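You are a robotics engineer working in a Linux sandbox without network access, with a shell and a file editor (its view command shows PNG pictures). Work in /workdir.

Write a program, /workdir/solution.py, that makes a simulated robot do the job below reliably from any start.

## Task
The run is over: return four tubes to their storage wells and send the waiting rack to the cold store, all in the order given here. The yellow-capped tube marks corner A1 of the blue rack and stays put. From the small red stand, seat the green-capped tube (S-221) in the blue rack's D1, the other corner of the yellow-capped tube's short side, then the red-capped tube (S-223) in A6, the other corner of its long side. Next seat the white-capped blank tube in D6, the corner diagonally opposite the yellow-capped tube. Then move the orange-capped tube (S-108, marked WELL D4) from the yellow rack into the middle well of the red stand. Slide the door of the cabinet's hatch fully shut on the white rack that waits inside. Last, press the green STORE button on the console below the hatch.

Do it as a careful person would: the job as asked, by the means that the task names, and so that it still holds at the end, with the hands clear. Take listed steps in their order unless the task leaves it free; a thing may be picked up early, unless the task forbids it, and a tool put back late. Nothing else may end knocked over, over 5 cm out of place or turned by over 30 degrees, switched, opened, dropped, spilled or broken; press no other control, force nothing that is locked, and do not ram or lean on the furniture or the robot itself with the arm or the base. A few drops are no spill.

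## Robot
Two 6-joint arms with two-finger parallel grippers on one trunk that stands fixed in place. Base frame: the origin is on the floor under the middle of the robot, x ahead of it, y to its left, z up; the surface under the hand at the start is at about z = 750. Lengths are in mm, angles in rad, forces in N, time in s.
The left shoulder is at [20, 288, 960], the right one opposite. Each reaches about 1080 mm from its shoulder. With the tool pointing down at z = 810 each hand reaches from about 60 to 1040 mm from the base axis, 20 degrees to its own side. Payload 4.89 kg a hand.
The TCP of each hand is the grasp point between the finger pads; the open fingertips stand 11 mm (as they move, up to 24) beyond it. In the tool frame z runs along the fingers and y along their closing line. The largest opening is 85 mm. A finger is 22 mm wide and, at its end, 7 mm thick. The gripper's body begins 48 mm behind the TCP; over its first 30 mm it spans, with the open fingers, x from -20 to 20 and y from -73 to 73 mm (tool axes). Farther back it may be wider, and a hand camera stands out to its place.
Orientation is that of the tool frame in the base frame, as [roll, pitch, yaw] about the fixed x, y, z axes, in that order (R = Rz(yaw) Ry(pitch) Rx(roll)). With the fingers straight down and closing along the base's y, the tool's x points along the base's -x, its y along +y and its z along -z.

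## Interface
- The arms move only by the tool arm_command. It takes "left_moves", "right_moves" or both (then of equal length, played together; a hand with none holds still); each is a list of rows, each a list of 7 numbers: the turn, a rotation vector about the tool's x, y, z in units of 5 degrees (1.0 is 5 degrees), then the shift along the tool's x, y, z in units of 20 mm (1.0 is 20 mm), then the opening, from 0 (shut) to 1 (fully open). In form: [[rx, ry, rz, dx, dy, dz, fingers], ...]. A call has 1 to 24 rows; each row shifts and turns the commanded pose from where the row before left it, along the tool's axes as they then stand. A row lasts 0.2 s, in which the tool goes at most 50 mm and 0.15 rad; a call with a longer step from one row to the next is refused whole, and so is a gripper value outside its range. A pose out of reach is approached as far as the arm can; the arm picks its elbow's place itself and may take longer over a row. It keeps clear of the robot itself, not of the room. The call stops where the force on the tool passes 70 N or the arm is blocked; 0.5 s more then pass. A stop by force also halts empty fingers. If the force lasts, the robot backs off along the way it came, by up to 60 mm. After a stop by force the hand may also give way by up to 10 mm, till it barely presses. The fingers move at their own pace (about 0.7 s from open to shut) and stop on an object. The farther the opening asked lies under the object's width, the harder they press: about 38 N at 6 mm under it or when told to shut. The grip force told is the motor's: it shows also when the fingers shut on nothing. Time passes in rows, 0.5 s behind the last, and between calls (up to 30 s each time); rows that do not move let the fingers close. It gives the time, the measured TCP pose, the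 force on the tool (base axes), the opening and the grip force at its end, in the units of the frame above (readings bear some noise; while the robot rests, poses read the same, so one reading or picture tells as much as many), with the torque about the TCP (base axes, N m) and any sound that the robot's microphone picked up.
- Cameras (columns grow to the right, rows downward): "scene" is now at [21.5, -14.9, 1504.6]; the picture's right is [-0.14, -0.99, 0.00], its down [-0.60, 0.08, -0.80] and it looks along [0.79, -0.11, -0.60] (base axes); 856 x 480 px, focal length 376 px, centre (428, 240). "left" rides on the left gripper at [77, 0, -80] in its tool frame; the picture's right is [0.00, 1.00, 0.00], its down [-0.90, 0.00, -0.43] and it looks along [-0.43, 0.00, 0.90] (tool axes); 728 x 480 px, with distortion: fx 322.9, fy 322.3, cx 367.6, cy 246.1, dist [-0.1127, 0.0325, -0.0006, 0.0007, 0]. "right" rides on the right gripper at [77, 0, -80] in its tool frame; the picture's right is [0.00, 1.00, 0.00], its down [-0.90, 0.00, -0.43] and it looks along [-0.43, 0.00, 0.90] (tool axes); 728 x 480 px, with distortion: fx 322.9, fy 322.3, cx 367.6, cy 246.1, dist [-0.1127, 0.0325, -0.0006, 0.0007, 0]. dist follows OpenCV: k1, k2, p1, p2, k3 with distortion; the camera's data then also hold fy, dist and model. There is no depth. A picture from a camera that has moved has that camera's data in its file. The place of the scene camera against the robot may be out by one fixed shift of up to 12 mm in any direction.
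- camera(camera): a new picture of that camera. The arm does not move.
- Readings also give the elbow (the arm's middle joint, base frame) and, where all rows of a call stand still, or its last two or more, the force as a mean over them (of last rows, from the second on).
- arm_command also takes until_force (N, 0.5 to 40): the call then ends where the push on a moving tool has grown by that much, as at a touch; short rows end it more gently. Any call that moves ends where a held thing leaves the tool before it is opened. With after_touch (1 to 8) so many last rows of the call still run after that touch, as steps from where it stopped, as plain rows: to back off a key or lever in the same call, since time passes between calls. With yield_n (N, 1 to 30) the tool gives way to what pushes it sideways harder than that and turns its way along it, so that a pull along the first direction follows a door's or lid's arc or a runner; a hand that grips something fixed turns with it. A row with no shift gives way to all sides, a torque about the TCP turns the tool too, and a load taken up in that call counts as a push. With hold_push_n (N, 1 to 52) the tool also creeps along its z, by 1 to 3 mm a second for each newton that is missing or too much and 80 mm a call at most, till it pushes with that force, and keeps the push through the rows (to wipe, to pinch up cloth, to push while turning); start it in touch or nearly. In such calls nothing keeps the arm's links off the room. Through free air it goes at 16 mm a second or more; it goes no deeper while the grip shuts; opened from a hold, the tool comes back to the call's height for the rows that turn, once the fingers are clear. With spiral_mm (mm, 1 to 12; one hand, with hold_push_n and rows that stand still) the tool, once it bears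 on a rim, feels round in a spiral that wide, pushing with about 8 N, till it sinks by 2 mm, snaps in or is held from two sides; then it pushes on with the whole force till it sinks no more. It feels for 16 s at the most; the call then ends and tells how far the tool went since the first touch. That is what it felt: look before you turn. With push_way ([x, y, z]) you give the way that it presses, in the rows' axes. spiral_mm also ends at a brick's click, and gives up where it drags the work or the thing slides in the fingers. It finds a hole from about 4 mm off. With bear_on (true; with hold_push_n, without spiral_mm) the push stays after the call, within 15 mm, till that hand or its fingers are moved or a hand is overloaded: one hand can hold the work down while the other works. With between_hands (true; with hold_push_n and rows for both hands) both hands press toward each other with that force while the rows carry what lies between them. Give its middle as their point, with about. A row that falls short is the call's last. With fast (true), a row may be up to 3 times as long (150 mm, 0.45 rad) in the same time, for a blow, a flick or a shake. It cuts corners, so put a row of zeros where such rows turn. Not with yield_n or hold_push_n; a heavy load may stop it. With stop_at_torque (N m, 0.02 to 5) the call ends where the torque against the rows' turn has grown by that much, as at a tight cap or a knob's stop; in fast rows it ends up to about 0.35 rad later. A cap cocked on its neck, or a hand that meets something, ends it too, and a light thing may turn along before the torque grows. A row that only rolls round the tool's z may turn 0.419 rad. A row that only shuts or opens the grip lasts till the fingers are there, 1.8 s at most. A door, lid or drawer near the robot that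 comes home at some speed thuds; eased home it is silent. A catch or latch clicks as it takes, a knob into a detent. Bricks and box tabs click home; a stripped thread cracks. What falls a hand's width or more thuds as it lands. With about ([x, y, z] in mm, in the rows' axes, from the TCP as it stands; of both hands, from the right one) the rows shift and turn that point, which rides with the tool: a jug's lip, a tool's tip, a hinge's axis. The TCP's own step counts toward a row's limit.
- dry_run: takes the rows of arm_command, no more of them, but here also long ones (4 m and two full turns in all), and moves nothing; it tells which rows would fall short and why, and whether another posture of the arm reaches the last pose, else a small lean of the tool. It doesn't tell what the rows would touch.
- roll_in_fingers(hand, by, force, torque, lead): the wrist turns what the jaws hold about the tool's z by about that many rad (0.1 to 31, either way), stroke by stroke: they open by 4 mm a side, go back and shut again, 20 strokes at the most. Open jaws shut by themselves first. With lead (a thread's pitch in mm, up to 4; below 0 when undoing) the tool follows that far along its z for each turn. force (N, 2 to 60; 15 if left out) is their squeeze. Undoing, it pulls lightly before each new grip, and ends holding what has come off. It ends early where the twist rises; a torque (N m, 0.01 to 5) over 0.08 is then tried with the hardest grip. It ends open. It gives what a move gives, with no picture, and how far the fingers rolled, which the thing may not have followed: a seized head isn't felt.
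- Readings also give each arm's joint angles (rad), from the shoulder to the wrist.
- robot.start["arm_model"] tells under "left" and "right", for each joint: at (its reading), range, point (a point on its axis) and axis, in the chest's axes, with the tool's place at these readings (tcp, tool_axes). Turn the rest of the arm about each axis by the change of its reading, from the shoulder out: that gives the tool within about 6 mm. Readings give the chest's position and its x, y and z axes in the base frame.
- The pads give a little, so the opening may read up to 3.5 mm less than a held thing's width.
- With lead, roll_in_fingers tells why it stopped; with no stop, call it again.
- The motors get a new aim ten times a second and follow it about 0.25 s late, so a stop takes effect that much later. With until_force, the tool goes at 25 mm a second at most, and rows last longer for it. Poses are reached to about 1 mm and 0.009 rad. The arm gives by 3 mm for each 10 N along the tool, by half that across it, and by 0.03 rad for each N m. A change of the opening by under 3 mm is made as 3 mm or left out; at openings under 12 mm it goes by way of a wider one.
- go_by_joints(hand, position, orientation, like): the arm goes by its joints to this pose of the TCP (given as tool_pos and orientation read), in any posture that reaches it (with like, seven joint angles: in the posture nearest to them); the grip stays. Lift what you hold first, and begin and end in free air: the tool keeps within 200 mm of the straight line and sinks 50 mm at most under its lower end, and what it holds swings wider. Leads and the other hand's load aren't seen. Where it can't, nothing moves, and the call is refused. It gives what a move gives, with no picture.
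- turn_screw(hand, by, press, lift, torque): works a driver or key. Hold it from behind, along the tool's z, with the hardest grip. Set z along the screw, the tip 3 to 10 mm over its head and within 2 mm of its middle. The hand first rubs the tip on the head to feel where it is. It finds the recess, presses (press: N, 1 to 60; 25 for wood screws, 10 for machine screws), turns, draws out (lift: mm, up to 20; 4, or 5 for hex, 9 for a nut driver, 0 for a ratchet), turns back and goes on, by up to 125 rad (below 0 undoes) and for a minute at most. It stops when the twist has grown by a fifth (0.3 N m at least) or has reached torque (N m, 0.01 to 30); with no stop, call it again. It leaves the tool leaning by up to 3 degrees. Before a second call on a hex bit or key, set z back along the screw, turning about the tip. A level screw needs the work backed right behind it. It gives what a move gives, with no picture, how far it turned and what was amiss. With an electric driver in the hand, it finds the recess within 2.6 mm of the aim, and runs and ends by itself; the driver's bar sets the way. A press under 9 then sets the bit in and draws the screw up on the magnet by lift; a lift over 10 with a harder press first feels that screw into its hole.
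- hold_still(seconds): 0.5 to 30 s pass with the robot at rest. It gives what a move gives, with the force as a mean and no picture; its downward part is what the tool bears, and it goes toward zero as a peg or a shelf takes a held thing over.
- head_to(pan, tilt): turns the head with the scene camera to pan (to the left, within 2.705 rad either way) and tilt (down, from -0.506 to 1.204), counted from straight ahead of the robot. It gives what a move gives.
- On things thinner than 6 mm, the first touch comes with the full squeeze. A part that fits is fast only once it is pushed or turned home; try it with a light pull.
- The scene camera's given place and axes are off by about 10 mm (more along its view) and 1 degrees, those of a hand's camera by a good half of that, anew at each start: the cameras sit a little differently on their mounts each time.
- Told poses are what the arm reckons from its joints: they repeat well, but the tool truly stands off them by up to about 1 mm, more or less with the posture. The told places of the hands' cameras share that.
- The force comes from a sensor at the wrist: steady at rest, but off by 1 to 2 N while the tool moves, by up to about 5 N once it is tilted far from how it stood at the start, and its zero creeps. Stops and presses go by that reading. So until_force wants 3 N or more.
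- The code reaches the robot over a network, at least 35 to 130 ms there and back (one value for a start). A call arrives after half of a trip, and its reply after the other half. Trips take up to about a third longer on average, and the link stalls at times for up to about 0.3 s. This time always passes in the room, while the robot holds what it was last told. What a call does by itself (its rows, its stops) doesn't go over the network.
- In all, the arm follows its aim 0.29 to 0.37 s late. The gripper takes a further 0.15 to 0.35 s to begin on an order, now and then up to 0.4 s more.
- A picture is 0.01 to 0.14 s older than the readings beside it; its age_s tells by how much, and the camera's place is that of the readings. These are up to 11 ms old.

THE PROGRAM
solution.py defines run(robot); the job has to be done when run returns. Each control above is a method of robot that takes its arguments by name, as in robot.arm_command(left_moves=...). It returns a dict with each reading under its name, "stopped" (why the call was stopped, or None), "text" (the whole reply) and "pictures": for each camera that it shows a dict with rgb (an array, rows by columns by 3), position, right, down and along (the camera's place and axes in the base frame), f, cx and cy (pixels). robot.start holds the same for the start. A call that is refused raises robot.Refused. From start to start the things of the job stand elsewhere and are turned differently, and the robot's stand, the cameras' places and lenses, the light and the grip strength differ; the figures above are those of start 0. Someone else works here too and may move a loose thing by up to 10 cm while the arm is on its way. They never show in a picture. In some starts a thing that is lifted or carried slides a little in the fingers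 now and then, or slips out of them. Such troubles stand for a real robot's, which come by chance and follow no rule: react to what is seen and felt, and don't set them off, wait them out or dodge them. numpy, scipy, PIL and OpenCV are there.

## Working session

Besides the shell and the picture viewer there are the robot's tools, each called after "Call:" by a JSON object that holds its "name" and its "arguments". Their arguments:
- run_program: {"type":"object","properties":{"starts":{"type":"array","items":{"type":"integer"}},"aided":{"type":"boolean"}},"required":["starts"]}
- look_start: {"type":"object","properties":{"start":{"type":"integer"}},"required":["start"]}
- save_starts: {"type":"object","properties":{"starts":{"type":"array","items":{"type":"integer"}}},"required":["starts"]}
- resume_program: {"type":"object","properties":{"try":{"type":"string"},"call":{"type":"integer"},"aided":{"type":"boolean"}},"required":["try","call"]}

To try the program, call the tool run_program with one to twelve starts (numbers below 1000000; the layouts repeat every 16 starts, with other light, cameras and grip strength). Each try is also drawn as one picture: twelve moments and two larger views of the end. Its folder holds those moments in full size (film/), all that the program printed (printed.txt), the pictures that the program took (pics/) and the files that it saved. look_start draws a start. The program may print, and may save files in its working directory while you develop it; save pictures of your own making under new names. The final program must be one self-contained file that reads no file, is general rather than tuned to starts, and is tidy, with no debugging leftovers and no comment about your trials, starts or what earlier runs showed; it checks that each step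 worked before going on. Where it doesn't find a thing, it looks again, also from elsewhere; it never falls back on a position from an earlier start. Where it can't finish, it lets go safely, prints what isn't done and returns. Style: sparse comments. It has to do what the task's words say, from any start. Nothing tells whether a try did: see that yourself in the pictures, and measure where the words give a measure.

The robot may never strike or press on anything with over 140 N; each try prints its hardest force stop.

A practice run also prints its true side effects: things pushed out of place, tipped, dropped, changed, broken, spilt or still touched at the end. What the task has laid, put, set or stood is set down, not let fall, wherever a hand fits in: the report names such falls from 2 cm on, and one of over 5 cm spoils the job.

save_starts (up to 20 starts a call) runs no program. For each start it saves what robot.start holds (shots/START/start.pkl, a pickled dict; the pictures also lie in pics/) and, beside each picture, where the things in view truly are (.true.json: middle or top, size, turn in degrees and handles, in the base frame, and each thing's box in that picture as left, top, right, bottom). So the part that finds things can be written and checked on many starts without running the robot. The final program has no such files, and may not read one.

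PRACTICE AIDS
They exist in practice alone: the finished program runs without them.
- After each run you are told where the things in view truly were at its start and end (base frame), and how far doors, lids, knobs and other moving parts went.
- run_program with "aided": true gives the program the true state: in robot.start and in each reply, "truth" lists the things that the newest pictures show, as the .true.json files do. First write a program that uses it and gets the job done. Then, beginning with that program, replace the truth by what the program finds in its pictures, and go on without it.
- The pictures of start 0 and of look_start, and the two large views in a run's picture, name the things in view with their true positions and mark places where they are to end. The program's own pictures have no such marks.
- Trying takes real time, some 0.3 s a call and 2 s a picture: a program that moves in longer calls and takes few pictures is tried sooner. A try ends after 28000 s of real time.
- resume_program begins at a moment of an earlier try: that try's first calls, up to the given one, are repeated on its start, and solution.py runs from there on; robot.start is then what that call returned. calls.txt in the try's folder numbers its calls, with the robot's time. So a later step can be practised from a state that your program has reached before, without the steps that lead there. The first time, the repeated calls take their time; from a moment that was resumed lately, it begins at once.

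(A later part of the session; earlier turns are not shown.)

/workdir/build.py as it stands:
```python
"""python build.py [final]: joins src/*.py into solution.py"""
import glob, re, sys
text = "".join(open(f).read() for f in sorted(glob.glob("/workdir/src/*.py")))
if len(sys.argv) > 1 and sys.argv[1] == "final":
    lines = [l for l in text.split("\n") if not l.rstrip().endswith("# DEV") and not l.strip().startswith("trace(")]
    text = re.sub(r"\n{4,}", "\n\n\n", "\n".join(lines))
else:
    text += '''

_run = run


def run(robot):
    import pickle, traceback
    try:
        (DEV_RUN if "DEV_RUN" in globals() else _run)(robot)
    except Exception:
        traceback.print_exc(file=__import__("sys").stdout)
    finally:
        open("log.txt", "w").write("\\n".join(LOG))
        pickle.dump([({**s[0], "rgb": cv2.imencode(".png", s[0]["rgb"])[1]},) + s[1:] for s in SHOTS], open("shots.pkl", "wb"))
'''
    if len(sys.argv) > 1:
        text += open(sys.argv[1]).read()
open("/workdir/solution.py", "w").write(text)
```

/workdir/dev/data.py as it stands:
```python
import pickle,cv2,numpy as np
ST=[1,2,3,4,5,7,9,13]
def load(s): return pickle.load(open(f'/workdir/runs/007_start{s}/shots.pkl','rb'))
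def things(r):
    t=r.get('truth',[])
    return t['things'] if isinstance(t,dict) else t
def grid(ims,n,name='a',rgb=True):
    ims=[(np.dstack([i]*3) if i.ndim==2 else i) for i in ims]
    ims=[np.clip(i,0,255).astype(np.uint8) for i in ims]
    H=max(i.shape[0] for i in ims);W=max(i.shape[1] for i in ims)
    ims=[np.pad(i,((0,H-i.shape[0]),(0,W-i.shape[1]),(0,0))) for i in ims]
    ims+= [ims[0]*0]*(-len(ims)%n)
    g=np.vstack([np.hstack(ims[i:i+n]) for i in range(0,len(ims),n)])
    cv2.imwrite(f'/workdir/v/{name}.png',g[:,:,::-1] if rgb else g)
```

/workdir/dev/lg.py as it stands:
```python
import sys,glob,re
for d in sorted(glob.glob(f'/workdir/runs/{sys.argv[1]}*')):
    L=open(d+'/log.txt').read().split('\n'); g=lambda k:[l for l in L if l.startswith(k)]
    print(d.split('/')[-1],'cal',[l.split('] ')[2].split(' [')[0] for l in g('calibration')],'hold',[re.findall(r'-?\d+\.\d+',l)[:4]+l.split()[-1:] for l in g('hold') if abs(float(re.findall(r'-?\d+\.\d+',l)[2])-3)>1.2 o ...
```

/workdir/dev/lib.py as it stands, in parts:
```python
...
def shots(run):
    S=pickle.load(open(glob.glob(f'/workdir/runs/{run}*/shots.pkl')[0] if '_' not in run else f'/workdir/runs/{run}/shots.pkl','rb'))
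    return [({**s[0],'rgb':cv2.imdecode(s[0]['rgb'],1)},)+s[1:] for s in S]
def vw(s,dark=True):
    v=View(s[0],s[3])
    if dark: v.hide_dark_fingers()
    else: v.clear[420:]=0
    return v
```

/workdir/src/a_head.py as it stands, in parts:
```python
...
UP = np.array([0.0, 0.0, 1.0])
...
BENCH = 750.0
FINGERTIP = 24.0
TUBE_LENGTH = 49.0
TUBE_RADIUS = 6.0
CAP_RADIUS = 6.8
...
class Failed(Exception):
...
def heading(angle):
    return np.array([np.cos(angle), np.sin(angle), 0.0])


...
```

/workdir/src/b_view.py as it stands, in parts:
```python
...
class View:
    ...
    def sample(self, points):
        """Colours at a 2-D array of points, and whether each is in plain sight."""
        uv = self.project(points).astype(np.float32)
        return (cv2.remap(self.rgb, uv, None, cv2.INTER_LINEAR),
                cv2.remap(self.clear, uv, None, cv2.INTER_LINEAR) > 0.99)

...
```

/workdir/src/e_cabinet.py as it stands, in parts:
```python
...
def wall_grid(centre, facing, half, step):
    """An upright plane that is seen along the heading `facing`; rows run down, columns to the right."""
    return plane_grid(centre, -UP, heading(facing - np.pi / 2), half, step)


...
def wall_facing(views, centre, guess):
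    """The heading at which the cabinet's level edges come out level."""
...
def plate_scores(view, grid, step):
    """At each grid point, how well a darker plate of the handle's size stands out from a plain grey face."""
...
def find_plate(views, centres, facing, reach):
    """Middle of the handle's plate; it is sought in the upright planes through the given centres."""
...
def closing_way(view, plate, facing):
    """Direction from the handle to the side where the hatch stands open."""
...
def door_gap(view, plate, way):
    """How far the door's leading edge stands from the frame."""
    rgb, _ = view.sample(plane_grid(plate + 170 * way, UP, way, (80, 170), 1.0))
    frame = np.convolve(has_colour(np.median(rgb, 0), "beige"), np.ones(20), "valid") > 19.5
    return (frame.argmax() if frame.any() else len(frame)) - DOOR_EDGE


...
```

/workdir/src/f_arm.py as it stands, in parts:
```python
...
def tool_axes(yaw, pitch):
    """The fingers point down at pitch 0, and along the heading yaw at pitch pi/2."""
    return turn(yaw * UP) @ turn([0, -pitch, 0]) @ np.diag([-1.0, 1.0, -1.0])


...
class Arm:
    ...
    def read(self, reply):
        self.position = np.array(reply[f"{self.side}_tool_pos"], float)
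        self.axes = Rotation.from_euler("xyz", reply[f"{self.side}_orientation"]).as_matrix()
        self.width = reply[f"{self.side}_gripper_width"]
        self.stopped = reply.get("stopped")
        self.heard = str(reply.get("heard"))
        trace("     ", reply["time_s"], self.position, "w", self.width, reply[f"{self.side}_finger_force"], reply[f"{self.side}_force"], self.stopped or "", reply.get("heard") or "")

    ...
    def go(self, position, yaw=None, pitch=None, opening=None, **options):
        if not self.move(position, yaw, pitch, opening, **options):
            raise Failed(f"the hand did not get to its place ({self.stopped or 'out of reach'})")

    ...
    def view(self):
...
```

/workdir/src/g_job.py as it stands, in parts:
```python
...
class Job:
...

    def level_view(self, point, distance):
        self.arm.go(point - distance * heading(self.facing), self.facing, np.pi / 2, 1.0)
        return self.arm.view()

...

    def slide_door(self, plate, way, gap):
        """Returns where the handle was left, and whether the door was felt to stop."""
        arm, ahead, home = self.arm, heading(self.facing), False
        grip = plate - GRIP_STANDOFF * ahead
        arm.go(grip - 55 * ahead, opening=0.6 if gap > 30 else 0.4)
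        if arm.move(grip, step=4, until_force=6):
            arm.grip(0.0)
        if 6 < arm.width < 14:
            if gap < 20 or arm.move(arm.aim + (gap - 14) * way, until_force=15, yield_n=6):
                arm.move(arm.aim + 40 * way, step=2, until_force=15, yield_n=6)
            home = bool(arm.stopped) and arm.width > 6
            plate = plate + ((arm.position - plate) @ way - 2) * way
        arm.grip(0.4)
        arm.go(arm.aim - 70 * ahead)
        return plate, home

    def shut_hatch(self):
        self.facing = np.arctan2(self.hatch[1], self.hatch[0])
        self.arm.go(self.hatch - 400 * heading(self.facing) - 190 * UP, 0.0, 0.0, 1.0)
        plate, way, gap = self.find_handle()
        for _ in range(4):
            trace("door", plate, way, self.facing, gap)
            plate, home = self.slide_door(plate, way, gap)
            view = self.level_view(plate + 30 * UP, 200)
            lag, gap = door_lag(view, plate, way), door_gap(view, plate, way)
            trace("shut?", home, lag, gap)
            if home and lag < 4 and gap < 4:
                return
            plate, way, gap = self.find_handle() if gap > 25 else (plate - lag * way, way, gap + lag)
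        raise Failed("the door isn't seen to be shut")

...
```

Call:
{"name": "run_program", "arguments": {"starts": [208,3345,50146,777,4234,91003,612,88813]}}

```text
start 208: the program ran to its end; ended at 191 s after 134 calls; force stops 0; side effects: none; picture: runs/010_start208/film.png
truly, at the start (base frame, mm): sample tube middle [470.0, 218.0, 775.0], turned -90.0 degrees; blue rack well d-one top [541.0, -85.0, 753.0], turned 38.0 degrees; sample tube middle [470.0, 162.0, 775.0], turned -90.0 degrees; blue rack well a-six top [579.0, 13.0, 753.0], turned 38.0 degrees; blank tube middle [470.0, 190.0, 775.0], turned -90.0 degrees; blue rack well d-six top [612.0, -30.0, 753.0], turned 38.0 degrees; sample tube middle [583.0, 175.0, 775.0], turned -90.0 degrees; small tube stand centre well top [470.0, 190.0, 753.0], turned -90.0 degrees; hatch sliding door middle [1067.0, -21.0, 1283.0], slid to 142.0 (shut 0.0, open 232.0); store button middle [818.0, 335.0, 799.0], slid to -0.0 (shut 0.0, open 3.0); expired sample tube middle [508.0, -42.0, 775.0], turned 50.0 degrees
truly, at the end (base frame, mm): sample tube middle [541.0, -86.0, 775.0], turned -90.0 degrees; blue rack well d-one top [541.0, -85.0, 753.0], turned 38.0 degrees; sample tube middle [579.0, 13.0, 775.0], turned -90.0 degrees; blue rack well a-six top [579.0, 13.0, 753.0], turned 38.0 degrees; blank tube middle [613.0, -29.0, 775.0], turned -90.0 degrees; blue rack well d-six top [612.0, -30.0, 753.0], turned 38.0 degrees; sample tube middle [470.0, 190.0, 775.0], turned -90.0 degrees; small tube stand centre well top [470.0, 190.0, 753.0], turned -90.0 degrees; hatch sliding door middle [1067.0, 121.0, 1283.0], slid to -0.0 (shut 0.0, open 232.0); store button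 middle [818.0, 335.0, 799.0], slid to -0.0 (shut 0.0, open 3.0); expired sample tube middle [508.0, -42.0, 775.0], turned 50.0 degrees; emergency stop knob middle [855.0, 408.0, 819.0], slid to 0.0 (shut 0.0, open 6.0); fetch button middle [818.0, 295.0, 799.0], slid to -0.0 (shut 0.0, open 3.0); vortexer cup middle [705.0, 325.0, 824.0], slid to -0.0 (shut 0.0, open 3.0); cell main switch middle [855.0, 238.0, 801.0], turned to 90.0 degrees (shut 0.0, open 90.0); vortexer mode dial middle [632.0, 342.0, 817.0], turned to 0.0 degrees (shut 0.0, open 90.0)
truly, parts that move: hatch sliding door slides from 0 (shut) to 232 (open) mm: 142 at the start, -0 to 142 on the way, -0 at the end; store button slides from 0 (shut) to 3 (open) mm: -0 at the start, -0 to 2.6 on the way, -0 at the end; warmer temperature dial turns from 0 (shut) to 180 (open) degrees: 0 at the start, 0 to 0 on the way, 0 at the end; warmer start button slides from 0 (shut) to 3 (open) mm: -0 at the start, -0 to -0 on the way, -0 at the end; vortexer mode dial turns from 0 (shut) to 90 (open) degrees: 0 at the start, 0 to 0 on the way, 0 at the end; vortexer cup slides from 0 (shut) to 3 (open) mm: -0 at the start, -0 to -0 on the way, -0 at the end; scan button slides from 0 (shut) to 3 (open) mm: -0 at the start, -0 to -0 on the way, -0 at the end; transfer carriage slides from 0 (shut) to 330 (open) mm: 0 at the start, 0 to 0 on the way, 0 at the end
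All steps are done.

start 3345: the program ran to its end; ended at 197 s after 138 calls; force stops 0; side effects: none; picture: runs/010_start3345/film.png
truly, at the start (base frame, mm): sample tube middle [470.0, 218.0, 775.0], turned -90.0 degrees; blue rack well d-one top [534.0, 9.0, 753.0], turned -99.0 degrees; sample tube middle [470.0, 162.0, 775.0], turned -90.0 degrees; blue rack well a-six top [572.0, -89.0, 753.0], turned -99.0 degrees; blank tube middle [470.0, 190.0, 775.0], turned -90.0 degrees; blue rack well d-six top [519.0, -80.0, 753.0], turned -99.0 degrees; small tube stand centre well top [470.0, 190.0, 753.0], turned -90.0 degrees; hatch sliding door middle [1067.0, -21.0, 1283.0], slid to 142.0 (shut 0.0, open 232.0); store button middle [818.0, 335.0, 799.0], slid to -0.0 (shut 0.0, open 3.0)
truly, at the end (base frame, mm): sample tube middle [534.0, 9.0, 775.0], turned -89.0 degrees; blue rack well d-one top [534.0, 9.0, 753.0], turned -99.0 degrees; sample tube middle [573.0, -89.0, 775.0], turned -89.0 degrees; blue rack well a-six top [572.0, -89.0, 753.0], turned -99.0 degrees; blank tube middle [519.0, -80.0, 775.0], turned -89.0 degrees; blue rack well d-six top [519.0, -80.0, 753.0], turned -99.0 degrees; sample tube middle [470.0, 190.0, 775.0], turned -90.0 degrees; small tube stand centre well top [470.0, 190.0, 753.0], turned -90.0 degrees; hatch sliding door middle [1067.0, 121.0, 1283.0], slid to -0.0 (shut 0.0, open 232.0); store button middle [818.0, 335.0, 799.0], slid to -0.0 (shut 0.0, open 3.0); expired sample tube middle [587.0, 0.0, 775.0], turned -87.0 degrees; emergency stop knob middle [855.0, 408.0, 819.0], slid to 0.0 (shut 0.0, open 6.0); fetch button middle [818.0, 295.0, 799.0], slid to -0.0 (shut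 0.0, open 3.0); vortexer cup middle [705.0, 325.0, 824.0], slid to -0.0 (shut 0.0, open 3.0); cell main switch middle [855.0, 238.0, 801.0], turned to 90.0 degrees (shut 0.0, open 90.0); vortexer mode dial middle [632.0, 342.0, 817.0], turned to 0.0 degrees (shut 0.0, open 90.0)
truly, parts that move: hatch sliding door slides from 0 (shut) to 232 (open) mm: 142 at the start, -0 to 142.1 on the way, -0 at the end; store button slides from 0 (shut) to 3 (open) mm: -0 at the start, -0 to 3 on the way, -0 at the end; warmer temperature dial turns from 0 (shut) to 180 (open) degrees: 0 at the start, 0 to 0 on the way, 0 at the end; warmer start button slides from 0 (shut) to 3 (open) mm: -0 at the start, -0 to -0 on the way, -0 at the end; vortexer mode dial turns from 0 (shut) to 90 (open) degrees: 0 at the start, 0 to 0 on the way, 0 at the end; vortexer cup slides from 0 (shut) to 3 (open) mm: -0 at the start, -0 to -0 on the way, -0 at the end; scan button slides from 0 (shut) to 3 (open) mm: -0 at the start, -0 to -0 on the way, -0 at the end; transfer carriage slides from 0 (shut) to 330 (open) mm: 0 at the start, 0 to 0 on the way, 0 at the end
All steps are done.

start 50146: the program ran to its end; ended at 190 s after 134 calls; force stops 0; side effects: none; picture: runs/010_start50146/film.png
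truly, at the start (base frame, mm): sample tube middle [470.0, 218.0, 775.0], turned -90.0 degrees; blue rack well d-one top [475.0, -16.0, 753.0], turned -31.0 degrees; sample tube middle [470.0, 162.0, 775.0], turned -90.0 degrees; blue rack well a-six top [579.0, -16.0, 753.0], turned -31.0 degrees; blank tube middle [470.0, 190.0, 775.0], turned -90.0 degrees; blue rack well d-six top [552.0, -62.0, 753.0], turned -31.0 degrees; small tube stand centre well top [470.0, 190.0, 753.0], turned -90.0 degrees; hatch sliding door middle [1067.0, -21.0, 1283.0], slid to 142.0 (shut 0.0, open 232.0); store button middle [818.0, 335.0, 799.0], slid to -0.0 (shut 0.0, open 3.0)
truly, at the end (base frame, mm): sample tube middle [475.0, -16.0, 775.0], turned -90.0 degrees; blue rack well d-one top [475.0, -16.0, 753.0], turned -31.0 degrees; sample tube middle [579.0, -16.0, 775.0], turned -90.0 degrees; blue rack well a-six top [580.0, -16.0, 753.0], turned -31.0 degrees; blank tube middle [552.0, -62.0, 775.0], turned -90.0 degrees; blue rack well d-six top [552.0, -62.0, 753.0], turned -31.0 degrees; sample tube middle [470.0, 190.0, 775.0], turned -90.0 degrees; small tube stand centre well top [470.0, 190.0, 753.0], turned -90.0 degrees; hatch sliding door middle [1067.0, 121.0, 1283.0], slid to -0.0 (shut 0.0, open 232.0); store button middle [818.0, 335.0, 799.0], slid to -0.0 (shut 0.0, open 3.0); expired sample tube middle [502.0, 30.0, 775.0], turned -19.0 degrees; emergency stop knob middle [855.0, 408.0, 819.0], slid to 0.0 (shut 0.0, open 6.0); fetch button middle [818.0, 295.0, 799.0], slid to -0.0 (shut 0.0, open 3.0); vortexer cup middle [705.0, 325.0, 824.0], slid to -0.0 (shut 0.0, open 3.0); cell main switch middle [855.0, 238.0, 801.0], turned to 90.0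 degrees (shut 0.0, open 90.0); vortexer mode dial middle [632.0, 342.0, 817.0], turned to 0.0 degrees (shut 0.0, open 90.0)
truly, parts that move: hatch sliding door slides from 0 (shut) to 232 (open) mm: 142 at the start, -0 to 142.1 on the way, -0 at the end; store button slides from 0 (shut) to 3 (open) mm: -0 at the start, -0 to 2.6 on the way, -0 at the end; warmer temperature dial turns from 0 (shut) to 180 (open) degrees: 0 at the start, 0 to 0 on the way, 0 at the end; warmer start button slides from 0 (shut) to 3 (open) mm: -0 at the start, -0 to -0 on the way, -0 at the end; vortexer mode dial turns from 0 (shut) to 90 (open) degrees: 0 at the start, 0 to 0 on the way, 0 at the end; vortexer cup slides from 0 (shut) to 3 (open) mm: -0 at the start, -0 to -0 on the way, -0 at the end; scan button slides from 0 (shut) to 3 (open) mm: -0 at the start, -0 to -0 on the way, -0 at the end; transfer carriage slides from 0 (shut) to 330 (open) mm: 0 at the start, 0 to 0 on the way, 0 at the end
All steps are done.

start 777: the program ran to its end; ended at 209 s after 150 calls; force stops 0; side effects: none; picture: runs/010_start777/film.png
truly, at the start (base frame, mm): sample tube middle [470.0, 218.0, 775.0], turned -90.0 degrees; blue rack well d-one top [558.0, -79.0, 753.0], turned 53.0 degrees; sample tube middle [470.0, 162.0, 775.0], turned -90.0 degrees; blue rack well a-six top [570.0, 25.0, 753.0], turned 53.0 degrees; blank tube middle [470.0, 190.0, 775.0], turned -90.0 degrees; blue rack well d-six top [613.0, -8.0, 753.0], turned 53.0 degrees; sample tube middle [583.0, 175.0, 775.0], turned -90.0 degrees; small tube stand centre well top [470.0, 190.0, 753.0], turned -90.0 degrees; hatch sliding door middle [1067.0, -21.0, 1283.0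], slid to 142.0 (shut 0.0, open 232.0); store button middle [818.0, 335.0, 799.0], slid to -0.0 (shut 0.0, open 3.0); expired sample tube middle [515.0, -46.0, 775.0], turned 65.0 degrees
truly, at the end (base frame, mm): sample tube middle [558.0, -80.0, 775.0], turned -91.0 degrees; blue rack well d-one top [558.0, -79.0, 753.0], turned 53.0 degrees; sample tube middle [570.0, 25.0, 775.0], turned -90.0 degrees; blue rack well a-six top [570.0, 25.0, 753.0], turned 53.0 degrees; blank tube middle [613.0, -7.0, 775.0], turned -90.0 degrees; blue rack well d-six top [613.0, -8.0, 753.0], turned 53.0 degrees; sample tube middle [470.0, 190.0, 775.0], turned -90.0 degrees; small tube stand centre well top [470.0, 190.0, 753.0], turned -90.0 degrees; hatch sliding door middle [1067.0, 121.0, 1283.0], slid to -0.0 (shut 0.0, open 232.0); store button middle [818.0, 335.0, 799.0], slid to -0.0 (shut 0.0, open 3.0); expired sample tube middle [515.0, -46.0, 775.0], turned 65.0 degrees; emergency stop knob middle [855.0, 408.0, 819.0], slid to 0.0 (shut 0.0, open 6.0); fetch button middle [818.0, 295.0, 799.0], slid to -0.0 (shut 0.0, open 3.0); vortexer cup middle [705.0, 325.0, 824.0], slid to -0.0 (shut 0.0, open 3.0); cell main switch middle [855.0, 238.0, 801.0], turned to 90.0 degrees (shut 0.0, open 90.0); vortexer mode dial middle [632.0, 342.0, 817.0], turned to 0.0 degrees (shut 0.0, open 90.0)
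truly, parts that move: hatch sliding door slides from 0 (shut) to 232 (open) mm: 142 at the start, -0 to 142 on the way, -0 at the end; store button slides from 0 (shut) to 3 (open) mm: -0 at the start, -0 to 3 on the way, -0 at the end; warmer temperature dial turns from 0 (shut) to 180 (open) degrees: 0 at the start, 0 to 0 on the way, 0 at the end; vortexer mode dial turns from 0 (shut) to 90 (open) degrees: 0 at the start, 0 to 0 on the way, 0 at the end; vortexer cup slides from 0 (shut) to 3 (open) mm: -0 at the start, -0 to -0 on the way, -0 at the end; scan button slides from 0 (shut) to 3 (open) mm: -0 at the start, -0 to -0 on the way, -0 at the end; transfer carriage slides from 0 (shut) to 330 (open) mm: 0 at the start, 0 to 0 on the way, 0 at the end; cold bay gate slides from 0 (shut) to 135 (open) mm: -0 at the start, -0 to -0 on the way, -0 at the end
All steps are done.

start 4234: the program ran to its end; ended at 204 s after 138 calls; force stops 0; side effects: none; picture: runs/010_start4234/film.png
truly, at the start (base frame, mm): sample tube middle [470.0, 218.0, 775.0], turned -90.0 degrees; blue rack well d-one top [556.0, 34.0, 753.0], turned -176.0 degrees; sample tube middle [470.0, 162.0, 775.0], turned -90.0 degrees; blue rack well a-six top [470.0, -26.0, 753.0], turned -176.0 degrees; blank tube middle [470.0, 190.0, 775.0], turned -90.0 degrees; blue rack well d-six top [466.0, 27.0, 753.0], turned -176.0 degrees; sample tube middle [583.0, 175.0, 775.0], turned -90.0 degrees; small tube stand centre well top [470.0, 190.0, 753.0], turned -90.0 degrees; hatch sliding door middle [1067.0, -21.0, 1283.0], slid to 142.0 (shut 0.0, open 232.0); store button middle [818.0, 335.0, 799.0], slid to -0.0 (shut 0.0, open 3.0)
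truly, at the end (base frame, mm): sample tube middle [556.0, 34.0, 775.0], turned -90.0 degrees; blue rack well d-one top [556.0, 34.0, 753.0], turned -176.0 degrees; sample tube middle [471.0, -27.0, 775.0], turned -91.0 degrees; blue rack well a-six top [470.0, -27.0, 753.0], turned -176.0 degrees; blank tube middle [466.0, 27.0, 775.0], turned -90.0 degrees; blue rack well d-six top [466.0, 27.0, 753.0], turned -176.0 degrees; sample tube middle [471.0, 190.0, 775.0], turned -89.0 degrees; small tube stand centre well top [470.0, 190.0, 753.0], turned -90.0 degrees; hatch sliding door middle [1067.0, 121.0, 1283.0], slid to -0.0 (shut 0.0, open 232.0); store button middle [818.0, 335.0, 799.0], slid to -0.0 (shut 0.0, open 3.0); expired sample tube middle [560.0, -20.0, 775.0], turned -164.0 degrees; emergency stop knob middle [855.0, 408.0, 819.0], slid to 0.0 (shut 0.0, open 6.0); fetch button middle [818.0, 295.0, 799.0], slid to -0.0 (shut 0.0, open 3.0); vortexer cup middle [705.0, 325.0, 824.0], slid to -0.0 (shut 0.0, open 3.0); cell main switch middle [855.0, 238.0, 801.0], turned to 90.0 degrees (shut 0.0, open 90.0); vortexer mode dial middle [632.0, 342.0, 817.0], turned to 0.0 degrees (shut 0.0, open 90.0)
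truly, parts that move: hatch sliding door slides from 0 (shut) to 232 (open) mm: 142 at the start, -0 to 142 on the way, -0 at the end; store button slides from 0 (shut) to 3 (open) mm: -0 at the start, -0 to 2.6 on the way, -0 at the end; warmer temperature dial turns from 0 (shut) to 180 (open) degrees: 0 at the start, 0 to 0 on the way, 0 at the end; vortexer mode dial turns from 0 (shut) to 90 (open) degrees: 0 at the start, 0 to 0 on the way, 0 at the end; vortexer cup slides from 0 (shut) to 3 (open) mm: -0 at the start, -0 to -0 on the way, -0 at the end; scan button slides from 0 (shut) to 3 (open) mm: -0 at the start, -0 to -0 on the way, -0 at the end; transfer carriage slides from 0 (shut) to 330 (open) mm: 0 at the start, 0 to 0 on the way, 0 at the end; cold bay gate slides from 0 (shut) to 135 (open) mm: -0 at the start, -0 to -0 on the way, -0 at the end
All steps are done.

start 91003: the program ran to its end; ended at 189 s after 134 calls; force stops 0; side effects: none; picture: runs/010_start91003/film.png
truly, at the start (base frame, mm): sample tube middle [470.0, 218.0, 775.0], turned -90.0 degrees; blue rack well d-one top [526.0, 22.0, 753.0], turned -124.0 degrees; sample tube middle [470.0, 162.0, 775.0], turned -90.0 degrees; blue rack well a-six top [520.0, -82.0, 753.0], turned -124.0 degrees; blank tube middle [470.0, 190.0, 775.0], turned -90.0 degrees; blue rack well d-six top [475.0, -52.0, 753.0], turned -124.0 degrees; sample tube middle [583.0, 175.0, 775.0], turned -90.0 degrees; small tube stand centre well top [470.0, 190.0, 753.0], turned -90.0 degrees; hatch sliding door middle [1067.0, -21.0, 1283.0], slid to 142.0 (shut 0.0, open 232.0); store button middle [818.0, 335.0, 799.0], slid to -0.0 (shut 0.0, open 3.0); expired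 sample tube middle [571.0, -8.0, 775.0], turned -112.0 degrees; clear guard door middle [650.0, 611.0, 1416.0], turned to 0.0 degrees (shut 0.0, open 60.0)
truly, at the end (base frame, mm): sample tube middle [526.0, 23.0, 775.0], turned -90.0 degrees; blue rack well d-one top [526.0, 22.0, 753.0], turned -124.0 degrees; sample tube middle [520.0, -83.0, 775.0], turned -90.0 degrees; blue rack well a-six top [520.0, -82.0, 753.0], turned -124.0 degrees; blank tube middle [475.0, -52.0, 775.0], turned -90.0 degrees; blue rack well d-six top [475.0, -52.0, 753.0], turned -124.0 degrees; sample tube middle [470.0, 190.0, 775.0], turned -90.0 degrees; small tube stand centre well top [470.0, 190.0, 753.0], turned -90.0 degrees; hatch sliding door middle [1067.0, 121.0, 1283.0], slid to -0.0 (shut 0.0, open 232.0); store button middle [818.0, 335.0, 799.0], slid to -0.0 (shut 0.0, open 3.0); expired sample tube middle [571.0, -8.0, 775.0], turned -112.0 degrees; emergency stop knob middle [855.0, 408.0, 819.0], slid to 0.0 (shut 0.0, open 6.0); fetch button middle [818.0, 295.0, 799.0], slid to -0.0 (shut 0.0, open 3.0); vortexer cup middle [705.0, 325.0, 824.0], slid to -0.0 (shut 0.0, open 3.0); cell main switch middle [855.0, 238.0, 801.0], turned to 90.0 degrees (shut 0.0, open 90.0); vortexer mode dial middle [632.0, 342.0, 817.0], turned to 0.0 degrees (shut 0.0, open 90.0)
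truly, parts that move: hatch sliding door slides from 0 (shut) to 232 (open) mm: 142 at the start, -0 to 142 on the way, -0 at the end; store button slides from 0 (shut) to 3 (open) mm: -0 at the start, -0 to 2.5 on the way, -0 at the end; clear guard door turns from 0 (shut) to 60 (open) degrees: 0 at the start, 0 to 0 on the way, 0 at the end; warmer temperature dial turns from 0 (shut) to 180 (open) degrees: 0 at the start, 0 to 0 on the way, 0 at the end; vortexer mode dial turns from 0 (shut) to 90 (open) degrees: 0 at the start, 0 to 0 on the way, 0 at the end; vortexer cup slides from 0 (shut) to 3 (open) mm: -0 at the start, -0 to -0 on the way, -0 at the end; scan button slides from 0 (shut) to 3 (open) mm: -0 at the start, -0 to -0 on the way, -0 at the end; transfer carriage slides from 0 (shut) to 330 (open) mm: 0 at the start, 0 to 0 on the way, 0 at the end
All steps are done.

start 612: the program ran to its end; ended at 194 s after 134 calls; force stops 0; side effects: none; picture: runs/010_start612/film.png
truly, at the start (base frame, mm): sample tube middle [470.0, 218.0, 775.0], turned -90.0 degrees; blue rack well d-one top [484.0, -33.0, 753.0], turned -17.0 degrees; sample tube middle [470.0, 162.0, 775.0], turned -90.0 degrees; blue rack well a-six top [586.0, -7.0, 753.0], turned -17.0 degrees; blank tube middle [470.0, 190.0, 775.0], turned -90.0 degrees; blue rack well d-six top [570.0, -59.0, 753.0], turned -17.0 degrees; small tube stand centre well top [470.0, 190.0, 753.0], turned -90.0 degrees; hatch sliding door middle [1067.0, -21.0, 1283.0], slid to 142.0 (shut 0.0, open 232.0); store button middle [818.0, 335.0, 799.0], slid to -0.0 (shut 0.0, open 3.0); clear guard door middle [651.0, 611.0, 1416.0], turned to 0.0 degrees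 (shut 0.0, open 60.0)
truly, at the end (base frame, mm): sample tube middle [483.0, -33.0, 775.0], turned -90.0 degrees; blue rack well d-one top [484.0, -33.0, 753.0], turned -17.0 degrees; sample tube middle [586.0, -7.0, 775.0], turned -90.0 degrees; blue rack well a-six top [586.0, -7.0, 753.0], turned -17.0 degrees; blank tube middle [571.0, -59.0, 775.0], turned -90.0 degrees; blue rack well d-six top [570.0, -59.0, 753.0], turned -17.0 degrees; sample tube middle [470.0, 190.0, 775.0], turned -90.0 degrees; small tube stand centre well top [470.0, 190.0, 753.0], turned -90.0 degrees; hatch sliding door middle [1067.0, 121.0, 1283.0], slid to -0.0 (shut 0.0, open 232.0); store button middle [818.0, 335.0, 799.0], slid to -0.0 (shut 0.0, open 3.0); expired sample tube middle [500.0, 19.0, 775.0], turned -5.0 degrees; emergency stop knob middle [855.0, 408.0, 819.0], slid to 0.0 (shut 0.0, open 6.0); fetch button middle [818.0, 295.0, 799.0], slid to -0.0 (shut 0.0, open 3.0); vortexer cup middle [705.0, 325.0, 824.0], slid to -0.0 (shut 0.0, open 3.0); cell main switch middle [855.0, 238.0, 801.0], turned to 90.0 degrees (shut 0.0, open 90.0); vortexer mode dial middle [632.0, 342.0, 817.0], turned to 0.0 degrees (shut 0.0, open 90.0)
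truly, parts that move: hatch sliding door slides from 0 (shut) to 232 (open) mm: 142 at the start, -0 to 142.2 on the way, -0 at the end; store button slides from 0 (shut) to 3 (open) mm: -0 at the start, -0 to 2.5 on the way, -0 at the end; clear guard door turns from 0 (shut) to 60 (open) degrees: 0 at the start, 0 to 0 on the way, 0 at the end; warmer temperature dial turns from 0 (shut) to 180 (open) degrees: 0 at the start, 0 to 0 on the way, 0 at the end; warmer start button slides from 0 (shut) to 3 (open) mm: -0 at the start, -0 to -0 on the way, -0 at the end; vortexer mode dial turns from 0 (shut) to 90 (open) degrees: 0 at the start, 0 to 0 on the way, 0 at the end; vortexer cup slides from 0 (shut) to 3 (open) mm: -0 at the start, -0 to -0 on the way, -0 at the end; scan button slides from 0 (shut) to 3 (open) mm: -0 at the start, -0 to -0 on the way, -0 at the end
All steps are done.

start 88813: the program ran to its end; ended at 187 s after 138 calls; force stops 0; side effects: none; picture: runs/010_start88813/film.png
truly, at the start (base frame, mm): sample tube middle [470.0, 218.0, 775.0], turned -90.0 degrees; blue rack well d-one top [450.0, -23.0, 753.0], turned -27.0 degrees; sample tube middle [470.0, 162.0, 775.0], turned -90.0 degrees; blue rack well a-six top [554.0, -15.0, 753.0], turned -27.0 degrees; blank tube middle [470.0, 190.0, 775.0], turned -90.0 degrees; blue rack well d-six top [530.0, -64.0, 753.0], turned -27.0 degrees; sample tube middle [583.0, 175.0, 775.0], turned -90.0 degrees; small tube stand centre well top [470.0, 190.0, 753.0], turned -90.0 degrees; hatch sliding door middle [1067.0, -21.0, 1283.0], slid to 142.0 (shut 0.0, open 232.0); store button middle [818.0, 335.0, 799.0], slid to -0.0 (shut 0.0, open 3.0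); expired sample tube middle [474.0, 25.0, 775.0], turned -15.0 degrees
truly, at the end (base frame, mm): sample tube middle [450.0, -23.0, 775.0], turned -90.0 degrees; blue rack well d-one top [450.0, -23.0, 753.0], turned -27.0 degrees; sample tube middle [554.0, -16.0, 775.0], turned -90.0 degrees; blue rack well a-six top [554.0, -15.0, 753.0], turned -27.0 degrees; blank tube middle [530.0, -63.0, 775.0], turned -90.0 degrees; blue rack well d-six top [530.0, -64.0, 753.0], turned -27.0 degrees; sample tube middle [470.0, 191.0, 775.0], turned -91.0 degrees; small tube stand centre well top [470.0, 190.0, 753.0], turned -90.0 degrees; hatch sliding door middle [1067.0, 121.0, 1283.0], slid to -0.0 (shut 0.0, open 232.0); store button middle [818.0, 335.0, 799.0], slid to -0.0 (shut 0.0, open 3.0); expired sample tube middle [474.0, 25.0, 775.0], turned -15.0 degrees; emergency stop knob middle [855.0, 408.0, 819.0], slid to 0.0 (shut 0.0, open 6.0); fetch button middle [818.0, 295.0, 799.0], slid to -0.0 (shut 0.0, open 3.0); vortexer cup middle [705.0, 325.0, 824.0], slid to -0.0 (shut 0.0, open 3.0); cell main switch middle [855.0, 238.0, 801.0], turned to 90.0 degrees (shut 0.0, open 90.0); vortexer mode dial middle [632.0, 342.0, 817.0], turned to 0.0 degrees (shut 0.0, open 90.0)
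truly, parts that move: hatch sliding door slides from 0 (shut) to 232 (open) mm: 142 at the start, -0 to 142.2 on the way, -0 at the end; store button slides from 0 (shut) to 3 (open) mm: -0 at the start, -0 to 2.5 on the way, -0 at the end; warmer temperature dial turns from 0 (shut) to 180 (open) degrees: 0 at the start, 0 to 0 on the way, 0 at the end; warmer start button slides from 0 (shut) to 3 (open) mm: -0 at the start, -0 to -0 on the way, -0 at the end; vortexer mode dial turns from 0 (shut) to 90 (open) degrees: 0 at the start, 0 to 0 on the way, 0 at the end; vortexer cup slides from 0 (shut) to 3 (open) mm: -0 at the start, -0 to -0 on the way, -0 at the end; scan button slides from 0 (shut) to 3 (open) mm: -0 at the start, -0 to -0 on the way, -0 at the end; transfer carriage slides from 0 (shut) to 330 (open) mm: 0 at the start, 0 to 0 on the way, 0 at the end
All steps are done.
```

```bash
cd /workdir; python dev/lg.py 010; sed -n '/===== press/,$p' runs/010_start777/log.txt | cut -c1-260; grep -n -B3 -A3 'hold \[' runs/010_start777/log.txt | cut -c1-140 | head -0; grep -v '^      ' runs/010_start777/log.txt | grep -v '   pic' | sed -n '10,60p' | cut -c1-110
```

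```text
010_start208 cal ['750.22 0.35'] hold [] seat ['3.25', '2.33', '2.74', '2.68'] plate ['0.82', '0.75'] ['shut? True -1.33 -4.0'] ['[816.53, 334.32, 802.22]'] []
010_start3345 cal ['750.33 0.36'] hold [] seat ['2.98', '3.21', '3.18', '2.6'] plate ['0.81', '0.75'] ['shut? True -0.64 -5.0'] ['[816.55, 334.43, 802.33]'] []
010_start4234 cal ['749.39 0.38'] hold [] seat ['3.0', '3.24', '3.14', '2.91'] plate ['0.78', '0.72'] ['shut? True -1.11 -4.0'] ['[817.67, 334.2, 801.39]'] []
010_start50146 cal ['750.27 0.36'] hold [['0.39', '-0.38', '1.56', '0.0', '1.0']] seat ['3.62', '3.14', '3.27', '2.75'] plate ['0.72', '0.77'] ['shut? True -0.71 -5.0'] ['[818.85, 335.95, 802.27]'] []
010_start612 cal ['750.12 0.32'] hold [] seat ['2.85', '2.84', '3.38', '2.55'] plate ['0.81', '0.73'] ['shut? True -1.84 -4.0'] ['[818.14, 335.13, 802.12]'] []
010_start777 cal ['750.47 0.34'] hold [] seat ['2.89', '3.1', '3.94', '2.64'] plate ['0.47', '0.59', '0.68', '0.81', '0.76'] ['shut? True -2.24 -4.0'] ['[817.27, 334.45, 802.47]'] []
010_start88813 cal ['749.51 0.37'] hold [] seat ['2.78', '2.79', '4.3', '2.86'] plate ['0.68', '0.72'] ['shut? True -0.46 -5.0'] ['[817.79, 333.67, 801.51]'] []
010_start91003 cal ['749.78 0.39'] hold [] seat ['3.13', '3.67', '3.44', '3.07'] plate ['0.84', '0.66'] ['shut? True -1.72 -4.0'] ['[817.95, 335.43, 801.78]'] []
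===== press STORE
      195.7 [780.4, 116.2, 1068.8] w 85.1 0.1 [0.2, 0.2, -0.1]  
      196.7 [801.0, 115.4, 1050.6] w 85.1 0.1 [0.9, 0.3, -0.4]  
   pic 39
      199.0 [836.6, 332.7, 900.3] w 85.1 0.1 [0.7, -0.1, -0.1]  
   pic 40
button [817.27, 334.45, 802.47]
      200.9 [836.6, 332.6, 900.3] w 0.0 23.1 [0.5, -0.3, -0.3]  
      202.1 [817.5, 333.8, 839.8] w 0.0 23.5 [0.2, 0.4, 0.2]  
      205.2 [817.9, 333.9, 823.0] w 0.0 18.9 [-2.2, 0.0, 10.5]  click
      206.8 [816.9, 334.4, 948.8] w 0.0 23.6 [0.3, 0.1, -0.3]  
      208.7 [817.0, 334.5, 948.8] w 85.1 0.1 [0.2, 0.3, -0.4]  
calibration [2.1, -0.99, 6.36] [0.26, 0.03, 0.46] 750.47 0.34 [563.53, -26.8, 0.92]
===== green tube to D1
  fit red stand [469.81, 190.14, -1.57, 0.01] 84 110 22.67 0.85
  fit red stand [469.99, 190.26, -1.57, -0.23] 135 172 35.79 0.94
cap red stand green 0 [0.0, 1.0]
  fit red stand [470.06, 190.24, -1.57, -0.12] 122 154 18.73 0.92
  fit blue rack [563.61, -27.03, 0.92, -0.1] 562 574 265.85 0.96
cap blue rack yellow 3 [0.0, 1.0]
hold [0.45, -0.83, 2.64, 0.01, 0.01] 1.0
  fit blue rack [563.75, -27.43, 0.92, 0.16] 172 178 66.29 0.96
miss [-0.4, 0.15]
seated 2.89
  fit blue rack [563.71, -26.84, 0.92, -0.1] 571 590 268.49 0.96
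cap blue rack green 0 [0.0, 1.0]
===== red tube to A6
  fit red stand [470.0, 190.32, -1.57, -0.23] 150 172 48.14 1.0
cap red stand red 2 [0.03, 1.0]
  fit red stand [469.87, 189.92, -1.57, -0.14] 84 108 38.87 1.0
  fit blue rack [563.64, -26.75, 0.92, -0.14] 554 574 261.98 0.95
cap blue rack yellow 3 [0.0, 1.0]
hold [0.14, -0.56, 2.53, 0.0, 0.01] 1.0
  fit blue rack [563.73, -26.75, 0.92, -0.06] 507 526 231.23 0.95
miss [0.46, 0.21]
seated 3.1
  fit blue rack [563.68, -26.98, 0.92, -0.1] 555 590 260.98 0.9
cap blue rack red 23 [0.0, 1.0]
===== white tube to D6
  fit red stand [469.75, 190.44, -1.57, -0.26] 166 172 56.14 1.0
cap red stand white 1 [0.27, 1.0]
  fit red stand [469.69, 190.04, -1.57, -0.23] 132 147 49.73 1.0
  fit blue rack [563.78, -26.91, 0.92, -0.22] 551 574 259.28 0.95
cap blue rack yellow 3 [0.0, 1.0]
hold [0.31, -0.5, 2.3, -0.01, 0.0] 1.0
  fit blue rack [564.02, -27.11, 0.92, -0.09] 490 533 216.47 0.89
miss [-0.08, -0.17]
seated 3.94
  fit blue rack [563.77, -26.79, 0.92, -0.26] 542 590 248.57 0.88
cap blue rack white 20 [0.57, 1.0]
===== orange tube to the stand
  fit yellow rack [609.53, 130.16, -1.57, 0.05] 548 590 249.9 0.97
  fit yellow rack [609.88, 129.96, -1.57, 0.09] 549 590 249.62 0.97
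cap yellow rack orange 0 [0.03, 1.0]
  fit yellow rack [609.83, 130.05, -1.57, -0.01] 492 545 195.54 0.94
  fit red stand [469.83, 190.34, -1.57, -0.26] 172 172 60.0 1.0
hold [0.53, -0.49, 3.49, 0.01, 0.01] 1.0
  fit red stand [469.89, 189.97, -1.57, -0.11] 95 95 29.71 1.0
miss [-0.0, 0.68]
seated 2.64
  fit red stand [469.73, 190.48, -1.57, -0.27] 164 172 56.0 1.0
cap red stand orange 1 [0.0, 1.0]
===== shut the hatch
```

```bash
cd /workdir/dev && grep -E '^(plate|hatch|door|   pic 2[5-9]|   pic 3)' ../runs/010_start777/log.txt; grep -h '^hatch' ../runs/010*/log.txt; cat > t7.py <<'E'
from lib import *
S=shots('010_start777'); ims=[]
for i in range(28,38):
    v=vw(S[i],False); rgb=v.sample(wall_grid(np.array([1068,110,1270.]),0,(170,150),1.0))[0]; ims.append(rgb)
    g=wall_grid(np.array([1068,89,1238.]),0,(130,60),1.0); print(i,S[i][1],plate_scores(v,g,1.0).max().round(2))
grid(ims,5)
E
python t7.py
```

```text
hatch [1081.02, 115.36, 1258.81] 0.26 0.34 0.6
   pic 3
   pic 25
   pic 26
   pic 27
   pic 28
   pic 29
plate 0.47 [1093.91, 85.52, 1235.71]
   pic 30
   pic 31
plate 0.59 [1079.62, 87.13, 1240.41]
   pic 32
   pic 33
plate 0.68 [1061.58, 89.14, 1238.01]
   pic 34
   pic 35
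plate 0.81 [1065.92, 87.22, 1237.71]
   pic 36
   pic 37
plate 0.76 [1063.93, 88.93, 1236.71]
door [1063.93, 88.93, 1236.71] [0.0, 1.0, 0.0] -0.0 139.0
   pic 38
   pic 39
hatch [1067.77, 114.54, 1307.81] 0.27 0.34 0.62
hatch [1053.3, 109.91, 1280.21] 0.27 0.35 0.63
hatch [1051.65, 92.88, 1297.14] 0.27 0.35 0.63
hatch [1094.61, 115.35, 1284.78] 0.26 0.34 0.6
hatch [1067.02, 123.7, 1295.04] 0.26 0.34 0.62
hatch [1081.02, 115.36, 1258.81] 0.26 0.34 0.6
hatch [1073.04, 125.79, 1272.46] 0.26 0.34 0.61
hatch [1038.88, 130.39, 1295.4] 0.27 0.35 0.62
28 [ 776.9  143.2 1238.4] 0.57
29 [ 789.4   23.6 1238. ] 0.57
30 [ 811.5  176.6 1198.9] 0.64
31 [ 811.4   56.8 1199.1] 0.49
32 [ 798.3  141.1 1270.9] 0.66
33 [ 800.6   20.9 1270. ] 0.71
34 [ 739.6  167.9 1268.6] 0.8
35 [ 742.7   48.  1268.2] 0.85
36 [ 786.1  148.8 1267.8] 0.76
37 [ 785.5   28.2 1267.7] 0.82
```

View /workdir/v/a.png

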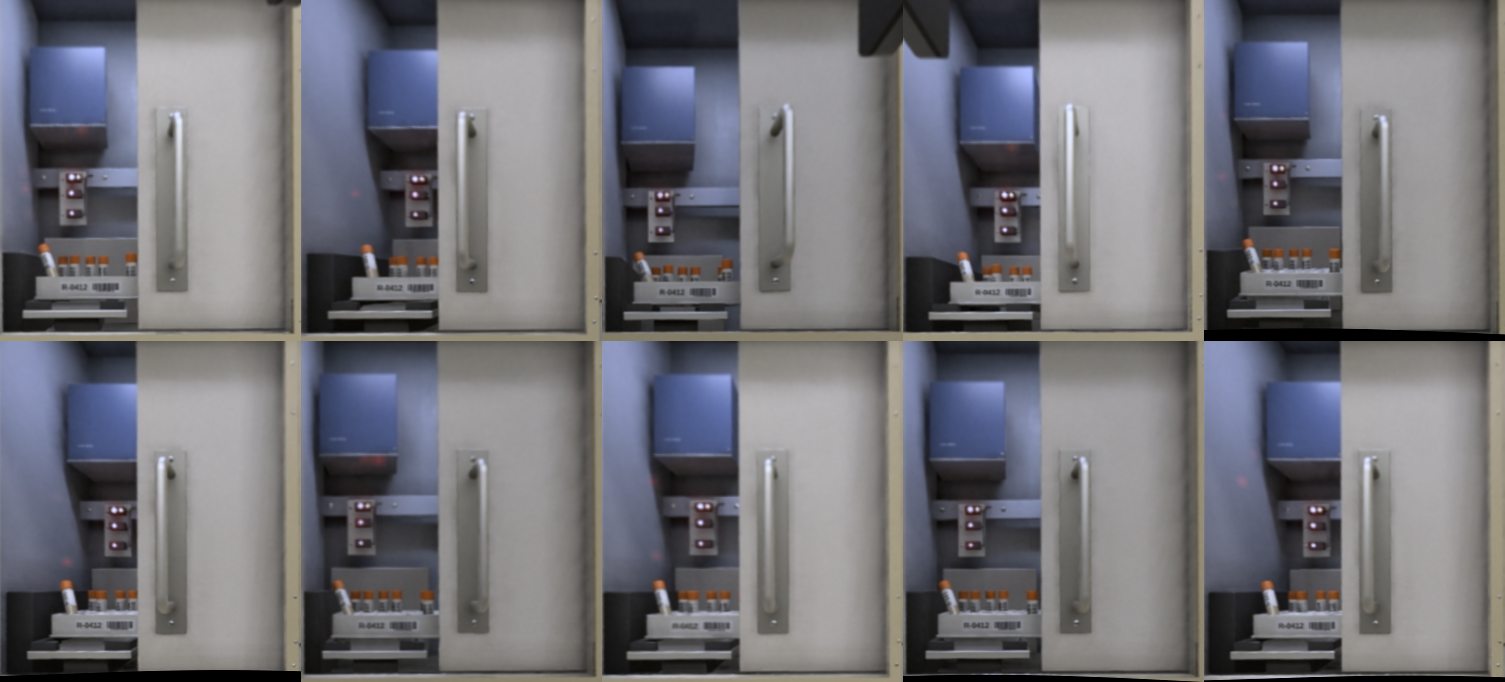

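```bash
cd /workdir && python - <<'E'
s=open('src/g_job.py').read()
a=s.index('    def level_view'); b=s.index('    def slide_door')
s=s[:a]+'''    def door_view(self, point, distance):
        """A view of a point on the cabinet from its own height."""
        pitch = np.pi / 2 - 0.24
        eye = point - distance * heading(self.facing)
        self.arm.go(eye - tool_axes(self.facing, pitch) @ CAMERA, self.facing, pitch, 1.0)
        return self.arm.view()

    def stereo(self, point, distance):
        across = 65 * heading(self.facing + np.pi / 2)
        return [self.door_view(point + side * across, distance) for side in (1, -1)]

    def find_handle(self):
        """The middle of the handle's plate, the way that the door shuts, and how far."""
        for distance, drop in ((400, 25), (430, -10), (370, 50)):
            views = self.stereo(self.hatch - drop * UP, distance)
            self.facing = wall_facing(views, self.hatch, self.facing)
            ahead = heading(self.facing)
            centres = [self.hatch - 50 * UP + depth * ahead for depth in np.arange(-130, 150, 6.0)]
            plate = find_plate(views, centres, self.facing, 140)
            for _ in range(2):
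                if plate is None:
                    break
                views, before = self.stereo(plate + 15 * UP, 360), plate
                plate = find_plate(views, [plate + depth * ahead for depth in range(-35, 36, 5)], self.facing, 25)
                if plate is not None and np.linalg.norm(plate - before) < 12:
                    way = closing_way(views[0], plate, self.facing)
                    return plate, way, door_gap(max(views, key=lambda view: view.position @ way), plate, way)
        raise Failed("the door's handle isn't seen")

'''+s[b:]
s=s.replace("arm.go(grip - 55 * ahead, opening=0.6 if gap > 30 else 0.4)","arm.go(grip - 55 * ahead, self.facing, np.pi / 2, 0.6 if gap > 30 else 0.4)")
s=s.replace("view = self.level_view(plate + 30 * UP, 200)","view = self.door_view(plate, 300)")
open('src/g_job.py','w').write(s)
s=open('src/a_head.py').read()
s=s.replace("FINGERTIP = 24.0\n","FINGERTIP = 24.0\nCAMERA = np.array([77.0, 0.0, -80.0])\n")
open('src/a_head.py','w').write(s)
E
python build.py
```

```text
(no output)
```

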